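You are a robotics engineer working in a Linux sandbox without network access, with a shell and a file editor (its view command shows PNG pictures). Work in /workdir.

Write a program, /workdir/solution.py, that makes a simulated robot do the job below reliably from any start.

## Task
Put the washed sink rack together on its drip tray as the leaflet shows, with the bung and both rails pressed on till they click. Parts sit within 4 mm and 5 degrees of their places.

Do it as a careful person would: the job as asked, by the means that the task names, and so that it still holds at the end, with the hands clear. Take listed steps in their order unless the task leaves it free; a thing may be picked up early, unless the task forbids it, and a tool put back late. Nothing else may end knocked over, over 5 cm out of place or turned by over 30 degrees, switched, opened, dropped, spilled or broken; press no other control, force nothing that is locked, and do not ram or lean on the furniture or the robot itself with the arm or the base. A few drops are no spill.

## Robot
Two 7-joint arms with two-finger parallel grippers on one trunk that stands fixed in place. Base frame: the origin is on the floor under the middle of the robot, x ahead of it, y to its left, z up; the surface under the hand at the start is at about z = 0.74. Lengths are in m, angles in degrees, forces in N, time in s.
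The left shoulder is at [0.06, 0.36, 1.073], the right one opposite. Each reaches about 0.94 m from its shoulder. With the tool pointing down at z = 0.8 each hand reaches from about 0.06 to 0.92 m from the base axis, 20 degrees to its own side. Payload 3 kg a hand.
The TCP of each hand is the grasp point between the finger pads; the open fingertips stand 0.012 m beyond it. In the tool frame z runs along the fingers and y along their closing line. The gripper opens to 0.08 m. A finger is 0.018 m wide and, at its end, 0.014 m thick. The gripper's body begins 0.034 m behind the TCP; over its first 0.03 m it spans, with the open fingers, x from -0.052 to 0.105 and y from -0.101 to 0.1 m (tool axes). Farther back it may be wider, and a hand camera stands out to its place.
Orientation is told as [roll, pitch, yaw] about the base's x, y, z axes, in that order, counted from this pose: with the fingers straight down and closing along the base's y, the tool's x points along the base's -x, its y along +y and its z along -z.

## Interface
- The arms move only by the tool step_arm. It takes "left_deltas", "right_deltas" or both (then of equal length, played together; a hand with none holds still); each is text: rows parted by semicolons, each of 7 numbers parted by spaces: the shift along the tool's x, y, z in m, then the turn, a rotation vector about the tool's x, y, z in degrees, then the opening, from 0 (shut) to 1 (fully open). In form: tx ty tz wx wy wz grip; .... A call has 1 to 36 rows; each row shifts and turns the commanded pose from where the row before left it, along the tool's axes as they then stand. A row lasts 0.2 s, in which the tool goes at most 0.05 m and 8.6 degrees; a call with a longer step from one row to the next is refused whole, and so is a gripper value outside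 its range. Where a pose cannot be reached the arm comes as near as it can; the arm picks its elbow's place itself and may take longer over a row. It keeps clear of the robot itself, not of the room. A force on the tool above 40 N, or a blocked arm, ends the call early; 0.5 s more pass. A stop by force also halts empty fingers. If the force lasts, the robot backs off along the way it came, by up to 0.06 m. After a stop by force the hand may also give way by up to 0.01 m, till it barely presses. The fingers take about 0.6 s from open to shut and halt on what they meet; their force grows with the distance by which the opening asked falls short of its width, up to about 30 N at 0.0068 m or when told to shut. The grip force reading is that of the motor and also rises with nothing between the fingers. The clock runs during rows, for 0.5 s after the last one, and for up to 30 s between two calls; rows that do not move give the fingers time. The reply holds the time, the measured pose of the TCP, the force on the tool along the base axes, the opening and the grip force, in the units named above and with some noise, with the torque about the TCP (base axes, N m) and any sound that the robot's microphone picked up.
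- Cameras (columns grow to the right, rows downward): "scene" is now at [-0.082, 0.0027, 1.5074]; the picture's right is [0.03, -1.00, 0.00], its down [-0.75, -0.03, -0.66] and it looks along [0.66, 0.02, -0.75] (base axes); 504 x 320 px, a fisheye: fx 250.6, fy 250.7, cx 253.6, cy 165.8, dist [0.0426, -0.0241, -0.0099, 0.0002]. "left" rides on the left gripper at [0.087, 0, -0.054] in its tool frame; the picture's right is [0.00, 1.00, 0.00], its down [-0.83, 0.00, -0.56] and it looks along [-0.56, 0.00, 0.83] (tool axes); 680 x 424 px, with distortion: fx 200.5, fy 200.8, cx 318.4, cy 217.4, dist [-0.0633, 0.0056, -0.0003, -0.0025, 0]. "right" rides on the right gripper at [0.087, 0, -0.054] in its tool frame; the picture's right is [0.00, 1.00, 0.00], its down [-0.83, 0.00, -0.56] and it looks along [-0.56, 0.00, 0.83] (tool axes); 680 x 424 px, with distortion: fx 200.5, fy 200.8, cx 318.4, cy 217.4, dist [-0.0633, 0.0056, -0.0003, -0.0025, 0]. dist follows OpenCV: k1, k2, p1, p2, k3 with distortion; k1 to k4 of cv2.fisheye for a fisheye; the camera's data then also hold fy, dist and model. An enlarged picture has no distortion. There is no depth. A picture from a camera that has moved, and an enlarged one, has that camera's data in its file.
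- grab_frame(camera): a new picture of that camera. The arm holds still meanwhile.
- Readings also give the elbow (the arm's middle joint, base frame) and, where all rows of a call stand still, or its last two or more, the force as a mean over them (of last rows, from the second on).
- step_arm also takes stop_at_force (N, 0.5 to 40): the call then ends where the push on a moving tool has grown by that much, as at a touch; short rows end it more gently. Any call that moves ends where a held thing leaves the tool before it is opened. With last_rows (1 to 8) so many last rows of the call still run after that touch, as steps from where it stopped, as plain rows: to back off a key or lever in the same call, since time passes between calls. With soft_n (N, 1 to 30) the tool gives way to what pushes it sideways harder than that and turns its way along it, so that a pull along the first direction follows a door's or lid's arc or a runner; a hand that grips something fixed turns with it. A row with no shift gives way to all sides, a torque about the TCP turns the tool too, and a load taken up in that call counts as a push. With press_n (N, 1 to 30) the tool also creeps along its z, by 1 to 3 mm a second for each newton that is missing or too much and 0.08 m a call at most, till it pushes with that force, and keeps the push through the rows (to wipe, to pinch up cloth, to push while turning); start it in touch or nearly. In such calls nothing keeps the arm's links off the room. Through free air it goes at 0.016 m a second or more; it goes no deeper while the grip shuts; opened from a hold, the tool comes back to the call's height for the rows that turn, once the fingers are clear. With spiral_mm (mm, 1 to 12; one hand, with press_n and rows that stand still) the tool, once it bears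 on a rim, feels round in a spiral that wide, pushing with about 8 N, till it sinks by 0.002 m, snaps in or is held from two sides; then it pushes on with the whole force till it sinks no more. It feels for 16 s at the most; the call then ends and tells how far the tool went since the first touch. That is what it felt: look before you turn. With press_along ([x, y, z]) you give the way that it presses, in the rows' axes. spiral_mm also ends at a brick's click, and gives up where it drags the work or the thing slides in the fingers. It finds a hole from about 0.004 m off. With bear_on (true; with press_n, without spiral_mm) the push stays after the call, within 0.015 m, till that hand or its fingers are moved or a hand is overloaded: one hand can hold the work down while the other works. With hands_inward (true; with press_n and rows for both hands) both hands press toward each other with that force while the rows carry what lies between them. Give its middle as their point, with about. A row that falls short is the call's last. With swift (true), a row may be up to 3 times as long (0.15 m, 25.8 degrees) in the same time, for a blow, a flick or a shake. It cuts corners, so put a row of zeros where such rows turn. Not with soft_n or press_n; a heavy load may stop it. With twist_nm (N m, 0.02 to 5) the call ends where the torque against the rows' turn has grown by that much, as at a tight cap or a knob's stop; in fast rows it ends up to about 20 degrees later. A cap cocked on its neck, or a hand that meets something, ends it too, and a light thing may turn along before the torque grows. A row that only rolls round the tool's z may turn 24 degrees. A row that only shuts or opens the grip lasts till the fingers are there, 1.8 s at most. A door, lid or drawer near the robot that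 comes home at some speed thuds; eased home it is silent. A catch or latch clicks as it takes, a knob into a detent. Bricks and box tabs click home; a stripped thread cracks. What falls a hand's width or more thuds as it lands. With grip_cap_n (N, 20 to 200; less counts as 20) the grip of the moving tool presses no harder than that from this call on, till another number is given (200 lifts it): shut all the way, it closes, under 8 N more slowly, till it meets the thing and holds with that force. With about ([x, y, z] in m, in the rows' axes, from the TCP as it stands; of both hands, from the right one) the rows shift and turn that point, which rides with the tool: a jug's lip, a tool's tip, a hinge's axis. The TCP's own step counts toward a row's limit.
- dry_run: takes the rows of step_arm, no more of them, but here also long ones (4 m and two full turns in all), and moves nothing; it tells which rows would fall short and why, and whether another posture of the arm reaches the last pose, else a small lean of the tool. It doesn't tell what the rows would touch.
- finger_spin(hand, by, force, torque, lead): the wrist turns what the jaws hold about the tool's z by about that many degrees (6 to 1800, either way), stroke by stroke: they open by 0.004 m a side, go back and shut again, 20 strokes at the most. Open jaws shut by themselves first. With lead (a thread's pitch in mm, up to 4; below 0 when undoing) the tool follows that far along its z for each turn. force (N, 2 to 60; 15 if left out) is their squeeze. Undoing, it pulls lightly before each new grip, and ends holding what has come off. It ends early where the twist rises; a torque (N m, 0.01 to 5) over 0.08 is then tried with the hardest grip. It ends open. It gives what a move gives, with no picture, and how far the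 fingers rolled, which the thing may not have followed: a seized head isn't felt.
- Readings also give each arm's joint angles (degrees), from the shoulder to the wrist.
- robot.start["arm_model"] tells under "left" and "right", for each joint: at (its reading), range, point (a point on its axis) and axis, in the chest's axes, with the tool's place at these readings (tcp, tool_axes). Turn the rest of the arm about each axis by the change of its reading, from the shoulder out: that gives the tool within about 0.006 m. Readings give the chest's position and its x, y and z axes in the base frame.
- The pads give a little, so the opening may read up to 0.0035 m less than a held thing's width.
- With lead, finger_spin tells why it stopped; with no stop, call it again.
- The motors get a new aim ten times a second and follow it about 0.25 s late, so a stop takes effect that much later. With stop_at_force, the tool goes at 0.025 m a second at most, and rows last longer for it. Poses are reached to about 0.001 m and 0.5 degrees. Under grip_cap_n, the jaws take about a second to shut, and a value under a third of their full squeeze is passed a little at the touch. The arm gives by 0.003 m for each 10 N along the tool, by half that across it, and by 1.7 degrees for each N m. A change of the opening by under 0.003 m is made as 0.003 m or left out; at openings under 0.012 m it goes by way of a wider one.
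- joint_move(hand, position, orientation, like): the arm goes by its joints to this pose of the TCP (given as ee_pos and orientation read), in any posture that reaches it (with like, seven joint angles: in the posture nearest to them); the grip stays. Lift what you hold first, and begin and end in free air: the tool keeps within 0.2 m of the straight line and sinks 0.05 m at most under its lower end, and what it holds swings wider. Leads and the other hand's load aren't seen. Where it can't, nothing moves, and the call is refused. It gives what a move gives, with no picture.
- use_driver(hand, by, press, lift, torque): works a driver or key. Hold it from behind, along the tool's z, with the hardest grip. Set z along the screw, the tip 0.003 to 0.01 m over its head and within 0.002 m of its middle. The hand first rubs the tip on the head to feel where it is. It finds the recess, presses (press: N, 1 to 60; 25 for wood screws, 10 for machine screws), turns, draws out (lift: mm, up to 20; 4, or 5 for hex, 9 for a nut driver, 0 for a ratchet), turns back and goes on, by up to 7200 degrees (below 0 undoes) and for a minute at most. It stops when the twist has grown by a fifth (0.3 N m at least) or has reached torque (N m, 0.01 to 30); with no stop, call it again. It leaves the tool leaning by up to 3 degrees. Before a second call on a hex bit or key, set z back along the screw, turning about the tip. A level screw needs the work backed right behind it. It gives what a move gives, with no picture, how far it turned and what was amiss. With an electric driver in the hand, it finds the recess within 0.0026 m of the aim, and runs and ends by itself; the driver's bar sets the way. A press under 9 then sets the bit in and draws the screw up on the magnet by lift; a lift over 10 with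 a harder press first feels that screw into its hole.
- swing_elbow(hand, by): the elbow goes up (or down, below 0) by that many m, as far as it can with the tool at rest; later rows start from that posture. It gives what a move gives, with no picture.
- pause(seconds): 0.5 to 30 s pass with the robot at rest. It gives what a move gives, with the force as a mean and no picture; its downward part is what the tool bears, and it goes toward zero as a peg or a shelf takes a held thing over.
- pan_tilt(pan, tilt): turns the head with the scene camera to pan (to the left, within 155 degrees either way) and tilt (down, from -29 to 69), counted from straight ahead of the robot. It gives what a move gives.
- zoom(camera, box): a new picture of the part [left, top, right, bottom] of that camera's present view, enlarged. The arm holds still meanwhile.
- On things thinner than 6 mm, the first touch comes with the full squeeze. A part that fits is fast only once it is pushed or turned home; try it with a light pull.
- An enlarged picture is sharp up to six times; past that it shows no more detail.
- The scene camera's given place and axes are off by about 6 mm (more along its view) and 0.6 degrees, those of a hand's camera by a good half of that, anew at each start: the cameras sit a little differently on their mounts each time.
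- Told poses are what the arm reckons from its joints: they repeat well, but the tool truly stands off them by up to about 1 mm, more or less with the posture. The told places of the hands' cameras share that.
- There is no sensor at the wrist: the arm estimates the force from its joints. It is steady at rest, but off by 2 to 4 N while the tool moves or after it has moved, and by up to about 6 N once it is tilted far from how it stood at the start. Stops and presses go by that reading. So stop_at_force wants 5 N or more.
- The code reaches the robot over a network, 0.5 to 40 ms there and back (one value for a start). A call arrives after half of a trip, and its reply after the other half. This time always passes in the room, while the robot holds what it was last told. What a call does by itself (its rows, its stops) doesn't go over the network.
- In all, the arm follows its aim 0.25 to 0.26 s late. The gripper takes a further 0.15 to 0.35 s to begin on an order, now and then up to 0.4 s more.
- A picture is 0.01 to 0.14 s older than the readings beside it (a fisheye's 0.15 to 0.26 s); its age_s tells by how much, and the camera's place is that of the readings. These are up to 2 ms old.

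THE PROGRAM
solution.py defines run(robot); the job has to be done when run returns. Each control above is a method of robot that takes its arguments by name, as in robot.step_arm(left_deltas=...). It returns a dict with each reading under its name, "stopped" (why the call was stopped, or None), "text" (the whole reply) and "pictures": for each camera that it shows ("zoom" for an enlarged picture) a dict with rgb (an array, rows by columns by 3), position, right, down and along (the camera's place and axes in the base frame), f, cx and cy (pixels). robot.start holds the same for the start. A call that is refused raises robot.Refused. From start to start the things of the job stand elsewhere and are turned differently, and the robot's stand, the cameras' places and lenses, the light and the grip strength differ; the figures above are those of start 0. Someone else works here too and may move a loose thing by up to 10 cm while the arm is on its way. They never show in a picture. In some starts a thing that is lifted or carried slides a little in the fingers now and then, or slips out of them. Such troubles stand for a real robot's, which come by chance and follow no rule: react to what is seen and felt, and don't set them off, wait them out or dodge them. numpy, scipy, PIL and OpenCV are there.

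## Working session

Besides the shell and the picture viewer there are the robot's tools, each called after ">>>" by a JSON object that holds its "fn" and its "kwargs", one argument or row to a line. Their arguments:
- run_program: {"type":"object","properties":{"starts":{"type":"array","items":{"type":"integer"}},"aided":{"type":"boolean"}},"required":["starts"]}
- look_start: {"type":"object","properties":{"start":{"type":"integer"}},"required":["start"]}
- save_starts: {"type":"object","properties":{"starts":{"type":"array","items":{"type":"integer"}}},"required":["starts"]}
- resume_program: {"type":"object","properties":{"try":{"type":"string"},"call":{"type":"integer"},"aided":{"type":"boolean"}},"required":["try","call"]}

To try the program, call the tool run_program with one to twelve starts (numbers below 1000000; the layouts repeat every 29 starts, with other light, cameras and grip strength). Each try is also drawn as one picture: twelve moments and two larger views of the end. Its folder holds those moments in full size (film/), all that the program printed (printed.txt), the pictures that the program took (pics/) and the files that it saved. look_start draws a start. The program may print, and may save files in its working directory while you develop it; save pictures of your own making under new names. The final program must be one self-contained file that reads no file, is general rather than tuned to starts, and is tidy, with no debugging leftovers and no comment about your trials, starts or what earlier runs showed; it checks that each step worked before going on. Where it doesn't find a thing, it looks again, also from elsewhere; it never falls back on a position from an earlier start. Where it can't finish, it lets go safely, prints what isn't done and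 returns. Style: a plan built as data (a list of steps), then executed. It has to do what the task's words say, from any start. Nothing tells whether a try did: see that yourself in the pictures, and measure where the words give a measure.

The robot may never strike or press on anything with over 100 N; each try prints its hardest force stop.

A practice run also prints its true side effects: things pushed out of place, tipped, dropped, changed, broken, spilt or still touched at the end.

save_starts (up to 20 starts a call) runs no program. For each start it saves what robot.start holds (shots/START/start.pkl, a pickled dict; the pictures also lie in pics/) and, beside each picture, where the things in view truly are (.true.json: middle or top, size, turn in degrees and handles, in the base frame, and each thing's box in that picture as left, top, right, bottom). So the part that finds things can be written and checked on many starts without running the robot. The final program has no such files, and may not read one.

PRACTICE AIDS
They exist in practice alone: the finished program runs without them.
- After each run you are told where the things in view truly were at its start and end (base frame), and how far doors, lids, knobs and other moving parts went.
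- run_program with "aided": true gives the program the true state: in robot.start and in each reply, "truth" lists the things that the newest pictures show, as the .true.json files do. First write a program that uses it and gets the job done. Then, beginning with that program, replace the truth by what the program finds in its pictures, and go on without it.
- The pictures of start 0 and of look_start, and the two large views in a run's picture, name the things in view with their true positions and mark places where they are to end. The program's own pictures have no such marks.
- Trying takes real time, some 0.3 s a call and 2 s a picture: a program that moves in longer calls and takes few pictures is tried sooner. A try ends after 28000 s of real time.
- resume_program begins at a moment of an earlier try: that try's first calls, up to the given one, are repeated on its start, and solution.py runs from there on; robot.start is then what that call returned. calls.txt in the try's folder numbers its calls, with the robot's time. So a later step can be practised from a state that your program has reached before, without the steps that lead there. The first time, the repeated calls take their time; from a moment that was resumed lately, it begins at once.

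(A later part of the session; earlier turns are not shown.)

```bash
cd /workdir && sed -n 1,420p solution.py
```

```text
"""Puts the sink rack together on its drip tray, in the leaflet's order.

Every part has a small solid model. The hand cameras find the parts by colour and
locate them by fitting the models' edges; a part is located once more in the fingers,
together with its seat, just before it goes in. Lengths are in mm, angles in degrees,
and a pose is a 4x4 matrix in the robot's base frame.
"""
import functools
import itertools
import re
from dataclasses import dataclass

import cv2
import numpy as np
from scipy.optimize import least_squares
from scipy.spatial import KDTree
from scipy.spatial.transform import Rotation

# ---------------------------------------------------------------------------- poses

X, Y, Z = np.eye(3)
NONE = np.zeros(3)
inv = np.linalg.inv
norm = np.linalg.norm


def twist(six):
    """The pose with this shift and rotation vector."""
    pose = np.eye(4)
    pose[:3, :3] = cv2.Rodrigues(np.radians(np.asarray(six[3:], float)))[0]
    pose[:3, 3] = six[:3]
    return pose


def untwist(pose):
    return np.r_[pose[:3, 3], Rotation.from_matrix(pose[:3, :3]).as_rotvec(degrees=True)]


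def shift(x=0.0, y=0.0, z=0.0):
    return twist([x, y, z, 0, 0, 0])


def spin(axis, degrees, about=NONE):
    return shift(*about) @ twist([0, 0, 0, *(axis * degrees)]) @ shift(*np.negative(about))


def moved(pose, points):
    points = np.asarray(points, float)
    return cv2.transform(points.reshape(1, -1, 3), pose[:3]).reshape(points.shape) if points.size else points


def moved_by_each(poses, points):
    return points @ poses[:, :3, :3].transpose(0, 2, 1) + poses[:, None, :3, 3]


def dot(vectors, others):
    return np.einsum("...i,...i->...", vectors, others)


def unit(vectors):
    return vectors / np.maximum(np.sqrt(dot(vectors, vectors)), 1e-9)[..., None]


def heading(pose):
    return np.degrees(np.arctan2(pose[1, 0], pose[0, 0]))


def upright_at(pose):
    return shift(*pose[:3, 3]) @ spin(Z, heading(pose))


def spread_out(points, count):
    """Indices of `count` points that lie far from each other."""
    chosen, gap = [], norm(points - points.mean(0), axis=1)
    for _ in range(min(count, len(points))):
        chosen.append(gap.argmax())
        to_new = norm(points - points[chosen[-1]], axis=1)
        gap = to_new if len(chosen) == 1 else np.minimum(gap, to_new)
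    return np.array(chosen)


def box_corners(box, grow=0):
    """A box is a row of its low corner and its high corner."""
    return np.array(list(itertools.product(*zip(box[:3] - grow, box[3:] + grow))))


def box_gaps(points, boxes):
    """Signed distance from each point to each box."""
    over = np.maximum(boxes[:, :3] - points[:, None], points[:, None] - boxes[:, 3:])
    return norm(np.maximum(over, 0), axis=2) + np.minimum(over.max(2), 0)


def box_pair_gaps(boxes, others, pose):
    """How far each of the other boxes, placed at `pose`, stands off the faces of each box."""
    middles = moved(pose, (others[:, :3] + others[:, 3:]) / 2)
    halves = (others[:, 3:] - others[:, :3]) / 2 @ np.abs(pose[:3, :3]).T
    return (np.maximum(boxes[:, None, :3] - middles, middles - boxes[:, None, 3:]) - halves).max(2)


def behind_boxes(points, eye, boxes, pose, grow):
    """Which points the boxes, grown a little and placed at `pose`, hide from `eye`."""
    local = moved(inv(pose), points)
    ray = moved(inv(pose), eye) - local
    ray[np.abs(ray) < 1e-6] = 1e-6
    low = (boxes[:, :3] - grow - local[:, None]) / ray[:, None]
    high = (boxes[:, 3:] + grow - local[:, None]) / ray[:, None]
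    enter, leave = np.minimum(low, high).max(2), np.maximum(low, high).min(2)
    return ((enter < leave) & (leave > 0) & (enter < 1)).any(1)


DOWN = spin(Y, 180)
HALF_TURN = spin(Z, 180)

# --------------------------------------------------------------------------- shapes
# A shape's origin is the middle of its foot (a rod's: of its axis), x runs along it.

TABLE = 740.0
TRAY_FLOOR, POCKET_TOP = 4.0, 15.6
LEFT_POCKET, RIGHT_POCKET = (0, 150), (0, -80)
HOLDER_POCKET, DRAIN = (45, -137), (-60, -137)
END_HEIGHT, NOTCH_PITCH, NOTCH_DEPTH, NOTCH_BACK = 50.0, 26.0, 11.0, 6.5
RAIL_HEIGHT, ROD_HALF, ROD_RADIUS, ROD_CHAMFER = 14.0, 121.0, 5.0, 1.0
REST_PITCH, BLOCK_PITCH = 32.0, 40.0


class Shape:
    """Edges that a camera can see, probes that show its colour, boxes that take up room, marks that fix its pose."""

    def __init__(self, colour, spacing=3.0, bright_top=False):
        self.colour, self.spacing, self.bright_top = colour, spacing, bright_top
        self.rows, self.boxes, self.probes, self.marks = [], [], [], []

    def line(self, start, end, face, other_face, radius=0.0):
        """An edge between two faces, given by their normals."""
        start, way = np.array(start, float), np.subtract(end, start)
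        count = max(2, int(norm(way) / self.spacing))
        for share in (np.arange(count) + 1) / (count + 1):
            self.rows.append(np.r_[start + share * way, unit(way), face, other_face, radius])

    def tube(self, start, end, radius):
        """The two outlines of a cylinder."""
        for side in (1, -1):
            self.line(start, end, NONE, NONE, side * radius)

    def ring(self, centre, radius, cap, outward, axis=Z, count=24):
        """A round edge; `cap` and `outward` give the signs of its two faces' normals."""
        for angle in np.arange(count) * 2 * np.pi / count:
            spoke = np.cos(angle) * Y + np.sin(angle) * np.cross(axis, Y)
            self.rows.append(np.r_[centre + radius * spoke, np.cross(axis, spoke),
                                   cap * axis, outward * spoke, 0])

    def frame(self, centre, half_x, half_y, cap, outward, corner=0.0):
        """A level rectangle of edges."""
        for side in (1, -1):
            for along, across, length, width in ((X, Y, half_x, half_y), (Y, X, half_y, half_x)):
                middle, arm = centre + side * width * across, (length - corner) * along
                self.line(middle - arm, middle + arm, cap * Z, outward * side * across)

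    def posts(self, half_x, half_y, top):
        for i, j in itertools.product((1, -1), repeat=2):
            self.line((i * half_x, j * half_y, 0), (i * half_x, j * half_y, top), i * X, j * Y)

    def box(self, xs, ys, zs):
        self.boxes.append([min(xs), min(ys), min(zs), max(xs), max(ys), max(zs)])

    def block(self, half_x, half_y, top):
        self.frame(top * Z, half_x, half_y, 1, 1)
        self.frame(NONE, half_x, half_y, -1, 1)
        self.posts(half_x, half_y, top)
        self.box((-half_x, half_x), (-half_y, half_y), (0, top))

    def pocket(self, centre, half_x, half_y, wall, top, corner=1.0):
        """Four walls round an opening."""
        x, y = centre
        self.frame(np.r_[x, y, top], half_x, half_y, 1, -1, corner)
        self.frame(np.r_[x, y, top], half_x + wall, half_y + wall, 1, 1, corner)
        for side in (1, -1):
            self.box((x + side * half_x, x + side * (half_x + wall)), (y - half_y, y + half_y), (0, top))
            self.box((x - half_x, x + half_x), (y + side * half_y, y + side * (half_y + wall)), (0, top))

    def finish(self):
        rows, self.boxes = np.array(self.rows), np.array(self.boxes, float)
        self.points, self.tangents, self.radii = rows[:, :3], rows[:, 3:6], rows[:, 12]
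        self.faces = rows[:, 6:12].reshape(-1, 2, 3)
        clouds = []
        for box in self.boxes:
            axes = [np.linspace(a, b, 2 + int((b - a) / (5 if b - a < 260 else 10)))
                    for a, b in zip(box[:3], box[3:])]
            clouds.append(np.stack(np.meshgrid(*axes), -1).reshape(-1, 3))
        cloud = np.concatenate(clouds)
        self.cloud = cloud[box_gaps(cloud, self.boxes).min(1) > -0.01]
        self.low, self.high = self.cloud.min(0), self.cloud.max(0)
        self.middle = (self.low + self.high) / 2
        self.corners = box_corners(np.r_[self.low, self.high])
        inner = self.cloud - np.clip((self.cloud - self.middle) * 0.3, -3, 3)
        self.probes = np.array(self.probes) if self.probes else inner[spread_out(inner, 28)]
        self.marks = np.array(self.marks) if self.marks else self.probes[:4]
        self.radius = norm(self.high - self.middle)
        pairs = [(i, i + bit) for i in range(8) for bit in (1, 2, 4) if not i & bit]
        self.box_edges = np.concatenate([box_corners(box)[pairs] for box in self.boxes])
        return self


def tray_shape():
    shape = Shape("white", 5, bright_top=True)
    shape.pocket((0, 0), 108, 171, 4, 17.7, corner=14)
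    shape.box((-108, 108), (-171, 171), (0, TRAY_FLOOR))
    shape.spacing = 4
    shape.pocket(LEFT_POCKET, 98.65, 12.6, 3.8, POCKET_TOP)
    shape.pocket(RIGHT_POCKET, 98.65, 12.6, 3.8, POCKET_TOP)
    shape.pocket(HOLDER_POCKET, 35.6, 25.6, 2.85, POCKET_TOP)
    shape.ring(np.r_[DRAIN, POCKET_TOP], 14, 1, 1)
    shape.ring(np.r_[DRAIN, POCKET_TOP], 9.4, 1, -1)
    shape.box(np.add(DRAIN[0], (-10, 10)), np.add(DRAIN[1], (-10, 10)), (0, POCKET_TOP))
    return shape


def end_shape():
    """Its notches are open toward +y."""
    shape, top, floor = Shape("blue"), END_HEIGHT - 0.3, END_HEIGHT - NOTCH_DEPTH
    length, side, back = 97.9, 11.9, -NOTCH_BACK
    shape.frame(NONE, length, side, -1, 1)
    shape.posts(length, side, top)
    shape.line((-length, -side, top), (length, -side, top), Z, -Y)
    shape.box((-length, length), (-side, side), (0, floor))
    shape.box((-length, length), (-side, back), (floor, top))
    cuts = [-length, *(i * NOTCH_PITCH + half for i in range(-3, 4) for half in (-5.5, 5.5)), length]
    for a, b in zip(cuts[::2], cuts[1::2]):
        shape.line((a, side, top), (b, side, top), Z, Y)
        shape.box((a, b), (-side, side), (floor, top))
    for a, b in zip(cuts[1::2], cuts[2::2]):
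        shape.line((a, back, top), (b, back, top), Z, Y)
        shape.line((a, side, floor), (b, side, floor), Z, Y)
        for x, face in ((a, X), (b, -X)):
            shape.line((x, back, top), (x, side, top), Z, face)
            shape.line((x, side, floor), (x, side, top), Y, face)
    for way in (1, -1):
        shape.line((way * length, -side, top), (way * length, side, top), Z, way * X)
        shape.tube((way * 91, 0, top), (way * 91, 0, top + 8), 3.35)
        shape.ring(np.r_[way * 91, 0, top], 3.35, 0, 1, count=12)
        shape.box((way * 88.6, way * 93.4), (-2.4, 2.4), (top, top + 10))
    return shape


def rail_shape():
    shape = Shape("blue")
    shape.block(100, 12.03, RAIL_HEIGHT)
    for x, radius in ((91, 3.7), (-91, 3.7), (39, 3.33), (-39, 3.33)):
        shape.ring(np.r_[x, 0, RAIL_HEIGHT], radius, 1, 0, count=20)
    return shape


def holder_shape():
    shape = Shape("blue")
    shape.pocket((0, 0), 32, 22, 3, 89.2, corner=5)
    shape.frame(NONE, 35, 25, -1, 1, corner=5)
    shape.box((-32, 32), (-22, 22), (0, 3))
    for i, j in itertools.product((1, -1), repeat=2):
        shape.tube((i * 30, j * 20, 2), (i * 30, j * 20, 86), 5)
    return shape


def divider_shape():
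    shape = Shape("white")
    shape.block(31, 1.6, 104.5)
    shape.block(1.6, 21.1, 85)
    # Its foot is mostly in shadow.
    shape.probes = [(x, 0, z) for z in (102, 55, 88, 72) for x in (-28, 28, -17, 17)] + [(0, 0, 94), (0, 0, 102)]
    shape.probes += [(0, y, 84) for y in (-19, -10, 10, 19)]
    return shape


def bung_shape():
    shape = Shape("red", 1.5)
    shape.ring(25 * Z, 11, 1, 0, count=32)
    shape.ring(22.8 * Z, 13, 1, 1, count=32)
    shape.ring(8.7 * Z, 13, -1, 1, count=32)
    shape.ring(0.5 * Z, 8.7, -1, 1)
    shape.tube(8.7 * Z, 22.8 * Z, 13)
    shape.tube(1 * Z, 8 * Z, 8.85)
    for half_x, half_y in ((12, 5), (9.2, 9.2), (5, 12)):
        shape.box((-half_x, half_x), (-half_y, half_y), (8.7, 24.5))
    shape.box((-6, 6), (-6, 6), (0, 8.7))
    shape.marks = [NONE, 25 * Z]
    return shape


def hoop_shape():
    shape = Shape("steel", 2)
    shape.tube((-29, 0, 65), (29, 0, 65), 2.97)
    shape.box((-35, 35), (-2.1, 2.1), (62.9, 67.1))
    for way in (1, -1):
        shape.tube((way * 39, 0, 1), (way * 39, 0, 55), 2.97)
        shape.ring(np.r_[way * 39, 0, 0.3], 2.9, -1, 1)
        shape.box((way * 36.9, way * 41.1), (-2.1, 2.1), (0, 61))
    return shape


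def rod_shape():
    shape = Shape("steel")
    shape.tube(-ROD_HALF * X, ROD_HALF * X, ROD_RADIUS)
    for way in (1, -1):
        shape.ring(way * (ROD_HALF - ROD_CHAMFER) * X, ROD_RADIUS, way, 1, axis=X, count=32)
    for half_y, half_z in ((4.6, 1.9), (1.9, 4.6)):
        shape.box((-ROD_HALF, ROD_HALF), (-half_y, half_y), (-half_z, half_z))
    shape.marks = [-ROD_HALF * X, ROD_HALF * X]
    return shape


def block_shape():
    """The wooden block that the hoops stand in."""
    shape = Shape("wood")
    shape.block(55, 35, 15.5)
    return shape


def rest_shape():
    """The notched wooden rest that the rods lie on."""
    shape = Shape("wood", 4)
    cuts = [-124, *(i * REST_PITCH + half for i in range(-3, 4) for half in (-5.4, 5.4)), 124]
    for y in (80, -80):
        shape.frame(y * Y, 124, 10, 0, 1)
        shape.box((-124, 124), (y - 10, y + 10), (0, 14))
        for a, b in zip(cuts[::2], cuts[1::2]):
            shape.frame(np.r_[(a + b) / 2, y, 18.7], (b - a) / 2, 10, 1, 1)
            shape.box((a, b), (y - 10, y + 10), (14, 18.7))
            shape.probes += [((a + b) / 2, y + aside, 18.7) for aside in (-5, 5)]
    shape.box((-10, 10), (-70, 70), (0, 5.5))
    return shape


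def leaflet_shape():
    shape = Shape("white", 6)
    shape.line((0, -210, 0), (0, 210, 0), -X, NONE)
    for y in (210, -210):
        shape.line((0, y, 0), (0, y, 200), -X, NONE)
    shape.box((0, 2), (-210, 210), (0, 290))
    shape.probes = [(0, y, z) for y in range(-200, 201, 25) for z in (5, 30)]
    return shape


SHAPES = {make.__name__.removesuffix("_shape"): make().finish() for make in (
    tray_shape, end_shape, rail_shape, holder_shape, divider_shape, bung_shape,
    hoop_shape, rod_shape, block_shape, rest_shape, leaflet_shape)}

FINGERTIPS = 12.0
HAND_BODY = np.array([
    [-20, -100, -48, 20, 100, -35], [-30, -102, -112, 30, 102, -48], [-62, -62, -280, 62, 62, -112],
    [-55, -18, -88, -28, 18, -46], [72, -14, -88, 110, 14, -50], [25, -6, -105, 75, 6, -66]], float)


def finger_boxes(opening):
    """The room that the fingers take up, in the tool's frame."""
    boxes = []
    for half_x, inner, outer, low, high in ((9, 0, 14.3, -9, 11), (11, 4, 20, -17, -9), (12.5, 8, 25.5, -35, -17)):
        boxes.append([-half_x, opening / 2 + inner, low, half_x, opening / 2 + outer, high])
        boxes.append([-half_x, -opening / 2 - outer, low, half_x, -opening / 2 - inner, high])
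    return np.array(boxes)


@dataclass(eq=False)
class Thing:
    kind: str
    pose: np.ndarray

    @property
    def shape(self):
        return SHAPES[self.kind]

    @property
    def middle(self):
        return moved(self.pose, self.shape.middle)

    @property
    def corners(self):
        return moved(self.pose, self.shape.corners)

    @property
    def cloud(self):
        return moved(self.pose, self.shape.cloud)

    @property
    def tipped(self):
        return bool(self.pose[2, 2] < 0.85)

    @property
    def extent(self):
        """What a picture of the thing should show; a rod may have slid along its axis."""
        return moved(self.pose, self.shape.corners * (1.2 if self.kind == "rod" else 1, 1, 1))

# --------------------------------------------------------------------------- seeing

CELL = 2.0

# The nearness to an edge that speaks neither for a pose nor against it.
UNDECIDED = 0.3


class Picture:
    """An undistorted picture of a hand's camera."""

    def __init__(self, shot, arm):
        self.rgb = cv2.GaussianBlur(shot["rgb"].astype(np.float32), (0, 0), 0.9)
        self.told_focus, self.centre = shot["f"], np.array([shot["cx"], shot["cy"]])
        self.size = np.array(self.rgb.shape[1::-1])
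        self.arm, self.hand = arm, np.r_[HAND_BODY[:1], finger_boxes(arm.opening)]
        self.tool = camera_pose(shot) @ inv(arm.told_mount)
        self.tool[:3, 3] = arm.pose[:3, 3]
        self.maps, self.known_edges = {}, None

    @property
    def camera(self):
        return self.tool @ self.arm.mount

    @property
    def focus(self):
        return self.told_focus * self.arm.zoom

    def pixels(self, points):
        local = moved(inv(self.camera), points)
```

```bash
cd /workdir && sed -n 420,900p solution.py
```

```text
        local = moved(inv(self.camera), points)
        scale = self.focus / np.maximum(local[..., 2], 1.0)
        return np.stack([self.centre[i] + local[..., i] * scale for i in (0, 1)], -1)

    def inside(self, pixels, margin=0):
        x, y = pixels[..., 0], pixels[..., 1]
        return (x >= margin) & (y >= margin) & (x <= self.size[0] - 1 - margin) & (y <= self.size[1] - 1 - margin)

    def lookup(self, image, pixels, outside, *channel):
        column, row = (np.clip(pixels[..., i] + 0.5, 0, self.size[i] - 1).astype(int) for i in (0, 1))
        return np.where(self.inside(pixels), image[(row, column, *channel)], outside)

    def plan(self, image, corner, cells, outside):
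        """The image as it lies on a level grid of CELL-sized cells that begins at `corner`."""
        grid = np.c_[CELL * X, CELL * Y, corner - self.camera[:3, 3]]
        lens = np.array([[self.focus, 0, self.centre[0]], [0, self.focus, self.centre[1]], [0, 0, 1]])
        return cv2.warpPerspective(image, lens @ self.camera[:3, :3].T @ grid, cells,
                                   flags=cv2.INTER_NEAREST | cv2.WARP_INVERSE_MAP, borderValue=outside)

    def sample(self, pixels):
        return cv2.remap(self.rgb, pixels.astype(np.float32), None, cv2.INTER_CUBIC, borderMode=cv2.BORDER_REPLICATE)

    def behind_hand(self, points):
        return behind_boxes(points, self.camera[:3, 3], self.hand, self.tool, 2.5)

    def mask(self, boxes, pose):
        """The pixels that these boxes cover."""
        mask = np.zeros(self.rgb.shape[:2], np.uint8)
        for box in boxes:
            outline = np.clip(self.pixels(moved(pose, box_corners(box, 2))), -3e4, 3e4).astype(np.int32)
            cv2.fillConvexPoly(mask, cv2.convexHull(outline), 1)
        return mask > 0

    def tint(self, colour):
        """How well each pixel fits a colour, judged against the table's; undecided on the hand."""
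        if colour not in self.maps:
            logs = np.log((self.rgb + 6) / (self.arm.table_colour + 6))
            red, blue, light = logs[..., 0] - logs[..., 1], logs[..., 2] - logs[..., 1], logs[..., 1]
            cold = blue - red
            margins = {"blue": [(cold - 0.5) / 0.06],
                       "red": [(red - 0.35) / 0.06],
                       "wood": [(-cold - 0.1) / 0.04, (0.3 - red) / 0.05, (light + 0.1) / 0.1],
                       "white": [(cold - 0.15) / 0.04, (0.55 - cold) / 0.05, (light - 0.15) / 0.1],
                       "steel": [(cold - 0.15) / 0.05, (0.55 - cold) / 0.05]}[colour]
            fits = 0.5 + 0.5 * np.tanh(np.min(margins, axis=0))
            self.maps[colour] = np.where(self.mask(self.hand, self.tool), 0.45, fits).astype(np.float32)
        return self.maps[colour]

    def unexplained(self, colour, known):
        """The tint, undecided where a known thing accounts for it or may hide it; white looks much like steel."""
        tint = self.tint(colour).copy()
        for thing in known:
            covered = self.mask(thing.shape.boxes, thing.pose)
            most = {(colour, colour): 0.45, ("steel", "white"): 0.6}.get((colour, thing.shape.colour), 1)
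            tint[covered] = np.clip(tint[covered], 0.45, most)
        return tint

    def edge_map(self, blur):
        """Nearness to an edge, for eight directions of it."""
        if blur not in self.maps:
            slope_x, slope_y = (cv2.Sobel(self.rgb, -1, *order) / 8 for order in ((1, 0), (0, 1)))
            whole, layers = np.sqrt((slope_x ** 2 + slope_y ** 2).sum(2)), []
            disc = cv2.getStructuringElement(cv2.MORPH_ELLIPSE, (2 * blur - 1,) * 2)
            for angle in np.arange(8) * np.pi / 8:
                slope = norm(slope_y * np.cos(angle) - slope_x * np.sin(angle), axis=2)
                strength = (slope / (whole + 1e-3)) ** 6 * slope ** 2 / (slope ** 2 + (4 * np.median(whole)) ** 2)
                layers.append(cv2.GaussianBlur(cv2.dilate(strength, disc), (0, 0), blur / 2))
            self.maps[blur] = np.dstack(layers).astype(np.float16)
        return self.maps[blur]

    def account_for(self, things):
        """Notes for each pixel the directions of these things' edges there; the leaflet's print runs every way."""
        self.known_edges = np.zeros((*self.rgb.shape[:2], 2), np.float32)
        width = int(7 * self.focus / (self.camera[2, 3] - TABLE)) + 3
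        lines = np.concatenate([self.pixels(moved(thing.pose, thing.shape.box_edges)) for thing in things])
        for start, end in sorted(np.clip(lines, -3e4, 3e4), key=lambda line: norm(line[1] - line[0])):
            cv2.line(self.known_edges, start.astype(int), end.astype(int), unit(end - start).tolist(), width)
        for thing in things:
            if thing.kind == "leaflet":
                self.known_edges[self.mask(thing.shape.boxes, thing.pose)] = 1e3

    def nearness(self, pixels, ways, blur, skew):
        """How near the pixels are to an edge that runs their way, unless a known thing has one there within `skew`."""
        direction = np.round(np.arctan2(ways[..., 1], ways[..., 0]) * 8 / np.pi).astype(int) % 8
        nearness = self.lookup(self.edge_map(blur), pixels, UNDECIDED, direction)
        if self.known_edges is not None:
            known = np.stack([self.lookup(self.known_edges, pixels, 0, i) for i in (0, 1)], -1)
            nearness[(np.abs(dot(known, unit(ways))) > np.cos(np.radians(skew))) & (nearness > UNDECIDED)] = UNDECIDED
        return nearness


def model_edges(thing, picture, others):
    """The thing's edge points that the picture should show, and the ways along and across each."""
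    shape, eye, turn = thing.shape, picture.camera[:3, 3], thing.pose[:3, :3]
    points, along = moved(thing.pose, shape.points), shape.tangents @ turn.T
    across = np.cross(along, points - eye)
    apart = np.maximum(norm(across, axis=1), 2 * np.abs(shape.radii) + 1e-6)
    across = unit(across)
    points = points + across * (shape.radii / np.sqrt(1 - (shape.radii / apart) ** 2))[:, None]
    if shape.bright_top:
        across *= -np.sign(dot(shape.faces[:, 1] @ turn.T, across))[:, None]
    sight = unit(eye - points)
    facing = dot(shape.faces @ turn.T, sight[:, None]).max(1) > 0.1
    seen = (facing | (shape.radii != 0)) & picture.inside(picture.pixels(points), 5)
    seen &= np.abs(dot(along, sight)) < 0.96
    seen[seen] = ~picture.behind_hand(points[seen])
    for other in [thing] + [other for other in others if other is not thing]:
        if seen.any():
            grow = -0.3 if other is thing else 0.7
            bounds = np.r_[other.shape.low, other.shape.high][None]
            near = seen.copy()
            near[seen] = behind_boxes(points[seen], eye, bounds, other.pose, 1)
            seen[near] = ~behind_boxes(points[near], eye, other.shape.boxes, other.pose, grow)
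    return points[seen], along[seen], across[seen]


def edge_offers(picture, points, along, across, reach, rising):
    """For each point the strongest edges within `reach` across it: offsets, weights, mm per pixel.

    With `rising`, only edges count at which the picture gets brighter along `across`.
    """
    pixels = picture.pixels(points)
    tangent = unit(picture.pixels(points + 0.1 * along) - pixels)
    normal = tangent[:, ::-1] * (1, -1)
    scale = dot(picture.pixels(points + 0.1 * across) - pixels, normal) / 0.1
    normal, scale = normal * np.sign(scale)[:, None], np.abs(scale)
    span = np.minimum(reach * scale + 2, 90)
    steps = int(np.clip(2 * span.max(), 8, 70))
    ticks = np.arange(-steps, steps + 1) * (span / steps)[:, None]
    lines = pixels[:, None] + ticks[..., None] * normal[:, None]
    profile = np.mean([picture.sample(lines + aside * tangent[:, None]) for aside in range(-2, 3)], axis=0)
    tick = (span / steps)[:, None]
    change = profile[:, 2:] - profile[:, :-2]
    slope = np.sqrt(dot(change, change)) / (2 * tick)
    before, peak, after = slope[:, :-2], slope[:, 1:-1], slope[:, 2:]
    where = ticks[:, 2:-2] + tick * (before - after) / (2 * np.minimum(before - 2 * peak + after, -1e-6))
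    floor = np.clip(3 * np.quantile(slope, 0.25), 1.2, 3.0)
    weight = np.where((peak > before) & (peak >= after), peak ** 2 / (peak ** 2 + (1.3 * floor) ** 2), 0)
    weight *= (peak > floor) * (0.7 + 0.3 * peak / peak.max(1, keepdims=True).clip(1e-6))
    if rising:
        weight *= dot(change[:, 1:-1], np.ones(3)) > 0
    best = np.argsort(-weight, axis=1)[:, :8]
    return np.take_along_axis(where, best, 1) / scale[:, None], np.take_along_axis(weight, best, 1), 1 / scale


@dataclass
class Fit:
    """A move, and the share and the number of the model's edge points that the pictures bear out."""
    move: np.ndarray
    support: float = 0.0
    count: int = 0


def best_shift(slopes, offsets, weights, spread, reach):
    """Searches all over `spread` for the move that puts the most points on edges."""
    random = np.random.default_rng(0)
    some = random.permutation(len(slopes))[:400]
    slopes, offsets, weights = (values[some].astype(np.float32) for values in (slopes, offsets, weights))
    misses = -0.5 * (np.linspace(-reach, reach, 121, dtype=np.float32) - offsets[..., None]) ** 2
    rows, to_cells = 121 * np.arange(len(some), dtype=np.int32), slopes.T.copy() * np.float32(60 / reach)
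    travel = np.sqrt((slopes ** 2).mean(0)) + 1e-9
    moves = random.uniform(-2.2, 2.2, (4000, 6)) * spread
    moves[0] = 0
    for blur in np.geomspace(max(reach / 7, 0.5), 0.3, 5):
        table = (weights[..., None] * np.exp(misses / np.float32(blur ** 2))).max(1)
        table[:, [0, -1]] = 0
        cells = np.clip(np.einsum("ij,jk->ik", moves.astype(np.float32), to_cells) + 60.5, 0, 120).astype(np.int32)
        scores = table.take(cells + rows).mean(1) - 0.004 * ((moves / spread) ** 2).sum(1)
        best = moves[np.argsort(-scores)[:60]]
        noise = random.normal(size=(1440, 6)) * np.minimum(0.5 * blur / travel, 0.5 * spread)
        moves = np.r_[best, np.repeat(best, 24, axis=0) + noise]
    return best[0]


def fit(group, pictures, spread, others=(), about=None):
    """The move that lays the edges of a group of things on those in the pictures.

    `spread` tells how far off the group may be: three shifts and three turns in the frame `about`.
    """
    about = upright_at(group[0].pose) if about is None else about
    spread = np.maximum(spread, 1e-3)
    radius = max(norm(thing.corners - about[:3, 3], axis=1).max() for thing in group)
    wide = np.clip(2.5 * np.hypot(spread[:3].max(), np.radians(spread[3:].max()) * radius), 2, 16)
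    move, rest = np.zeros(6), [other for other in others if other not in group]
    for stage, reach in enumerate((wide, 2.0, 1.2)):
        trial = [Thing(thing.kind, about @ twist(move) @ inv(about) @ thing.pose) for thing in group]
        parts = []
        for picture, thing in itertools.product(pictures, trial):
            points, along, across = model_edges(thing, picture, trial + rest)
            if len(points):
                way = across @ about[:3, :3]
                slopes = np.c_[way, np.radians(np.cross(moved(inv(about), points) - move[:3], way))]
                parts.append((slopes, *edge_offers(picture, points, along, across, reach, thing.shape.bright_top)))
        if sum(len(part[0]) for part in parts) < 12:
            return Fit(np.eye(4))
        slopes, offsets, weights, pixel = map(np.concatenate, zip(*parts))
        if stage == 0:
            move = best_shift(slopes, offsets, weights, spread, reach)
            continue
        step = np.zeros(6)
        for blur in (0.6, 0.5, 0.4, 0.3) if stage == 1 else (0.35, 0.3, 0.25, 0.25):
            blur = np.hypot(blur, 0.45 * pixel)
            near = weights * np.exp(-0.5 * ((offsets - (slopes @ step)[:, None]) / blur[:, None]) ** 2)
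            total = near.sum(1) + 1e-9
            trusted = slopes.T * total / (total + 0.25) / (1.0 + (2 * pixel) ** 2)
            pull = trusted @ ((near * offsets).sum(1) / total)
            step = np.linalg.solve(trusted @ slopes + np.diag(spread ** -2.0), pull - move / spread ** 2)
        move = move + step
    return Fit(about @ twist(move) @ inv(about), np.minimum(total, 1).mean(), len(total))


def best_fit(group, pictures, tries, others, about=None, margin=0.04):
    """Fits from several starts, each a move and a spread; a later one has to be better by `margin`."""
    best, rest = None, [other for other in others if other not in group]
    for lead, spread in tries:
        found = fit([Thing(thing.kind, lead @ thing.pose) for thing in group], pictures, spread, rest, about)
        if not best or (found.support > best.support + margin and found.count > 0.7 * best.count):
            best = Fit(found.move @ lead, found.support, found.count)
    return best


def near_and_far(*spread):
    return [(np.eye(4), times * np.array(spread)) for times in (1, 3)]


def rod_slide(rod, picture):
    """The move along its axis that lays the rod's nearer end on the first edge across it, or None."""
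    eye = moved(inv(rod.pose), picture.camera[:3, 3])
    way, ticks = np.sign(eye[0]), np.arange(-25, 25, 0.2)
    angles = np.arctan2(eye[2], eye[1]) + np.radians(np.linspace(-45, 45, 9))
    arc = np.c_[np.full(9, way * (ROD_HALF - ROD_CHAMFER)), ROD_RADIUS * np.cos(angles), ROD_RADIUS * np.sin(angles)]
    colours = picture.sample(picture.pixels(moved(rod.pose, arc + way * ticks[:, None, None] * X)))
    slope = np.median(norm(colours[4:] - colours[:-4], axis=2), axis=1)
    peaks = np.flatnonzero((slope[:-1] > 11) & (slope[:-1] >= slope[1:]))
    places, strong = ticks[peaks + 2], slope[peaks] > slope.max() / 4
    if not strong.any():
        return None
    # Faint edges are reflections, unless they lie just before a strong one.
    return shift(*way * places[places > places[strong][0] - 3.1][0] * rod.pose[:3, 0])


def locate(part, picture, tries, others, about=None, margin=0.04):
    """Fits one part in a close picture."""
    found = best_fit([part], [picture], tries, others, about, margin)
    if part.kind != "rod":
        return found
    slide = rod_slide(Thing("rod", found.move @ part.pose), picture)
    return Fit(found.move) if slide is None else Fit(slide @ found.move, found.support, found.count)


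def colour_share(thing, pictures, others=()):
    """How much of the thing's place shows its colour, where nothing else is in the way."""
    shares = []
    for picture in pictures:
        points = moved(thing.pose, thing.shape.probes)
        seen = picture.inside(picture.pixels(points)) & ~picture.behind_hand(points)
        for other in others:
            if other is not thing:
                seen &= ~behind_boxes(points, picture.camera[:3, 3], other.shape.boxes, other.pose, 0)
        shares.extend(picture.lookup(picture.tint(thing.shape.colour), picture.pixels(points[seen]), 0))
    return np.mean(shares) if len(shares) else 0.0


def poses_by_colour(shape, pictures, area, stance, turns, known):
    """The poses in `area` (x range, y range) where the pictures show the shape's colour, with their scores."""
    size, (low, high) = 2 * shape.radius, np.transpose(area)
    corner, cells = low - size, tuple(int(count) for count in (high - low + 2 * size) / CELL + 2)
    axes = [np.arange(*limits, 4.0 if size < 400 else 6.0) for limits in area]
    places = np.stack(np.meshgrid(*axes, [0.0]), -1).reshape(-1, 3)
    core = moved(stance, shape.probes[norm(shape.probes - np.mean(shape.probes, 0), axis=1).argmin()])
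    views = [(picture, picture.unexplained(shape.colour, known)) for picture in pictures]
    hits = np.array([picture.lookup(cv2.dilate(tint, np.ones((5, 5))), picture.pixels(places + core[2] * Z), 0.45)
                     for picture, tint in views])
    places, hits = places[hits.max(0) > 0.6], hits.mean(0)[hits.max(0) > 0.6]

    @functools.cache
    def tint_plan(height):
        votes = np.array([picture.plan(tint - 0.45, np.r_[corner, height], cells, 0) for picture, tint in views])
        return 0.45 + votes.sum(0) / (np.count_nonzero(votes, axis=0) + 1).astype(np.float32)

    def tint_at(spots):
        first, steps = (np.round(values[:, :2] / CELL).astype(int) @ (1, cells[0])
                        for values in (places - (*corner, 0), np.array(spots)))
        return np.mean([tint_plan(2 * round(spot[2] / 2)).take(first + step) for spot, step in zip(spots, steps)], 0)

    # A small thing has other colours round it.
    circle = [spin(Z, turn)[:3, 0] * 0.7 * size + TABLE * Z for turn in range(0, 360, 45)]
    around = tint_at(circle) / 2 * (size < 300)
    order = np.argsort(around - hits)[:2500]
    places, around = places[order], around[order]
    poses = np.array([spin(Z, turn) @ shift(-core[0], -core[1]) @ stance for turn in turns])
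    colour = np.array([tint_at(moved(pose, shape.probes)) for pose in poses]) - around
    turn_of, place_of = np.unravel_index(np.argsort(-colour.ravel())[:2000], colour.shape)
    poses = poses[turn_of]
    poses[:, :3, 3] += places[place_of]
    return poses, colour[turn_of, place_of]


def edge_scores(shape, poses, pictures):
    """For each pose, how near the shape's edges come to those in the pictures."""
    # A short shape can be turned further and still lie along an edge.
    some, skew = spread_out(shape.points, 90), 6 if shape.radius > 100 else 22
    rotate = poses[:, :3, :3].transpose(0, 2, 1)
    points, along = moved_by_each(poses, shape.points[some]), shape.tangents[some] @ rotate
    faces, gain = [shape.faces[some, i] @ rotate for i in (0, 1)], np.zeros(len(poses))
    for picture in pictures:
        shown = picture.inside(picture.pixels(points[:, :12])).any(1)
        if shown.any():
            sight = picture.camera[:3, 3] - points[shown]
            facing = np.maximum(*(dot(face[shown], sight) for face in faces)) >= 0
            outline = points[shown] - unit(np.cross(along[shown], sight)) * shape.radii[some, None]
            pixels = picture.pixels(outline)
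            blur = int(np.clip(2.2 * picture.focus / np.median(norm(sight[:, :12], axis=2)), 2, 8))
            nearness = picture.nearness(pixels, picture.pixels(outline + along[shown]) - pixels, blur, skew)
            gain[shown] += (facing * (nearness - UNDECIDED)).sum(1) / facing.sum(1).clip(1)
    return gain / len(pictures)


def distinct(shape, poses, count, apart):
    """The first few poses that differ from each other."""
    marks, left, chosen = moved_by_each(poses, shape.marks), np.ones(len(poses), bool), []
    while left.any() and len(chosen) < count:
        chosen.append(left.argmax())
        left &= norm(marks - marks[chosen[-1]], axis=2).max(1) > apart
    return poses[chosen]


def likely_poses(kind, pictures, area, stance, turns, count, known=()):
    """A few distinct poses that fit the kind's colour and edges best."""
    shape = SHAPES[kind]
    poses, colour = poses_by_colour(shape, pictures, area, stance, turns, known)
    if not len(poses):
        return []
    return list(distinct(shape, poses[np.argsort(-colour - edge_scores(shape, poses, pictures))], count, 12))


def ground_under(things, spot):
    """A function that gives the height of the table and the things on it, for points round `spot`."""
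    corner, heights = spot[:2] - 500, np.full((1000, 1000), TABLE, np.float32)
    boxes = [moved(thing.pose, box_corners(box))
             for thing in things if thing.kind != "leaflet" for box in thing.shape.boxes]
    for corners in sorted(boxes, key=lambda corners: corners[:, 2].max()):
        outline = np.round(corners[:, :2] - corner).astype(np.int32)
        cv2.fillConvexPoly(heights, cv2.convexHull(outline), corners[:, 2].max())
    return lambda points: cv2.remap(heights, (points[..., :2] - corner).astype(np.float32), None,
                                    cv2.INTER_NEAREST, borderMode=cv2.BORDER_REPLICATE)


def settle(shape, turns, places, ground, tip):
    """The shape's poses at rest with its middle over `places`: it tips downhill, at first by `tip` at a time."""
    some, poses = spread_out(shape.points, 80), np.tile(np.eye(4), (len(turns), 1, 1))
    for angle in [*np.geomspace(tip, 0.3, int(4 * np.log(4 * tip))), 0]:
        rotate = turns.transpose(0, 2, 1)
        points, along = (shape.points[some] - shape.middle) @ rotate, shape.tangents[some] @ rotate
        points -= unit(Z - along * along[..., 2:]) * np.abs(shape.radii[some, None])
        heights = ground(points + places[:, None]) - points[..., 2]
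        contacts = points[np.arange(len(points)), heights.argmax(1)]
        turns = Rotation.from_rotvec(angle * unit(np.cross(contacts, Z)), degrees=True).as_matrix() @ turns
    poses[:, :3, :3], poses[:, :3, 3] = turns, np.c_[places[:, :2], heights.max(1)] - turns @ shape.middle
    return poses


def fallen_poses(guess, pictures, scatters, known):
    """The likeliest of the guess and many resting poses round it, and their scores; good ones are varied on and on."""
    shape, spot = guess.shape, guess.middle
    random, ground, count = np.random.default_rng(), ground_under(known, spot), 2500
    tints = [picture.unexplained(shape.colour, known) for picture in pictures]
    for picture in pictures:
        picture.account_for(known)

    def scores(poses):
        probes = moved_by_each(poses, shape.probes)
        colours = [picture.lookup(tint, picture.pixels(probes), 0.45) for picture, tint in zip(pictures, tints)]
        return np.mean(colours, axis=(0, 2)) / 2 + edge_scores(shape, poses, pictures)

    def ranked(batches):
        return np.concatenate(batches)[np.argsort(-np.concatenate([scores(batch) for batch in batches]))]

    batches = [guess.pose[None]]
    for scatter in scatters:
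        tumbled = Rotation.random(count, random).as_matrix()
        unturned = Rotation.from_rotvec(random.normal(0, 0.25, (count // 4, 1)) * Z).as_matrix() @ guess.pose[:3, :3]
        batches += [settle(shape, turns, random.normal(spot, scatter, (len(turns), 3)), ground, tip)
                    for turns, tip in ((tumbled, 20), (unturned, 0.6))]
    poses = ranked(batches)
    for noise in (4, 2.5, 1.5, 0.7):
        best = distinct(shape, poses, 50, 2 * noise)
        poses = best[random.integers(len(best), size=count)]
        slides = random.normal(0, noise * shape.radius / 50, (count, 1)) * poses[:, :3, 0]
        places = random.normal(poses[:, :3] @ np.r_[shape.middle, 1] + slides, noise)
        turns = Rotation.from_rotvec(random.normal(0, noise / shape.radius, (count, 3))).as_matrix()
        poses = ranked([best, settle(shape, turns @ poses[:, :3, :3], places, ground, 3)])
    best = distinct(shape, poses, 6, 5)
    return best, scores(best)


def table_colour(pictures):
    grid = np.stack(np.meshgrid(np.arange(520, 900, 6), np.arange(-550, 700, 6), [TABLE]), -1).reshape(-1, 3)
    samples = []
    for picture in pictures:
        pixels = picture.pixels(grid)
        column, row = pixels[picture.inside(pixels)].astype(int).T
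        samples.extend(picture.rgb[row, column])
    samples = np.array(samples)
    warmth = np.log((samples[:, 0] + 6) / (samples[:, 2] + 6))
    return np.median(samples[warmth > np.quantile(warmth, 0.6)], axis=0)


def calibrate(arm, tray, pictures):
    """Corrects the camera's mount and focus and the tray's pose; gives how far the worst view was off before."""
    sightings, worst = [], 0.0
    for picture in pictures:
        found = fit([tray], [picture], np.array([3, 3, 3, 0.5, 0.5, 0.7]))
        if found.count > 150 and found.support > 0.35:
            pose = found.move @ tray.pose
            points, along, across = model_edges(Thing("tray", pose), picture, ())
            worst = max(worst, norm(moved(inv(found.move), points) - points, axis=1).mean())
            offsets, weights, pixel = edge_offers(picture, points, along, across, 1.2, rising=True)
            weights *= np.exp(-0.5 * (offsets / 0.5) ** 2)
            offset = offsets[np.arange(len(points)), weights.argmax(1)]
            sightings.append((picture.tool, moved(inv(pose), points), across @ pose[:3, :3],
                              moved(inv(picture.camera), points + offset[:, None] * across),
                              weights.max(1) / np.hypot(0.5, pixel)))
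    if len(sightings) < 2:
        return np.inf

    def tray_pose(values):
        return tray.pose @ twist([*values[7:9], 0, 0, 0, values[9]])

    def misses(values):
        result = [values[:7] / (3, 3, 3, 0.5, 0.5, 0.5, 0.005)]
        for tool, points, across, seen, weight in sightings:
            camera = inv(tray_pose(values)) @ tool @ arm.mount @ twist(values[:6])
            rays = moved(camera, seen * (1, 1, 1 + values[6]))
            result.append(dot(rays - points, across) * weight)
        return np.concatenate(result)

    values = least_squares(misses, np.zeros(10), loss="soft_l1", x_scale="jac").x
    arm.mount, arm.zoom = arm.mount @ twist(values[:6]), arm.zoom * (1 + values[6])
    tray.pose = tray_pose(values)
    return worst

# ----------------------------------------------------------------------------- arms

class Trouble(Exception):
    """Something went wrong that another try may mend."""


def tool_pose(place, yaw, lean=NONE):
    """Fingers down and turned by `yaw`, then leant by a rotation vector."""
    return twist([*place, *lean]) @ spin(Z, yaw) @ DOWN


def camera_pose(shot):
    pose = np.eye(4)
    pose[:3] = np.array([shot["right"], shot["down"], shot["along"], np.multiply(shot["position"], 1000)]).T
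    return twist(untwist(pose))


class Arm:
    """One arm, with its gripper and camera."""

    def __init__(self, robot, side):
        self.robot, self.side, self.sign = robot, side, 1 if side == "left" else -1
        self.shoulder = np.array([60, 360 * self.sign, 1073])
        self.read(robot.start)
        self.aim, self.grip, self.easy_joints = self.pose, 80.0, self.joints
        self.lens = robot.start["pictures"][side]
        self.mount = self.told_mount = inv(self.pose) @ camera_pose(self.lens)
        self.zoom, self.table_colour, self.clicks = 1.0, None, 0

    def read(self, reply):
        reading = {key.partition("_")[2]: value for key, value in reply.items() if key.startswith(self.side)}
        self.pose = shift(*np.multiply(reading["ee_pos"], 1000))
        self.pose[:3, :3] = Rotation.from_euler("xyz", reading["orientation"], degrees=True).as_matrix()
        self.pose = self.pose @ DOWN
        self.opening = reading["opening"] * 1000
        self.force = np.array(reading.get("mean force", reading["force"]))
        self.joints = reading["joint angles"]

    def posture(self, pose):
```

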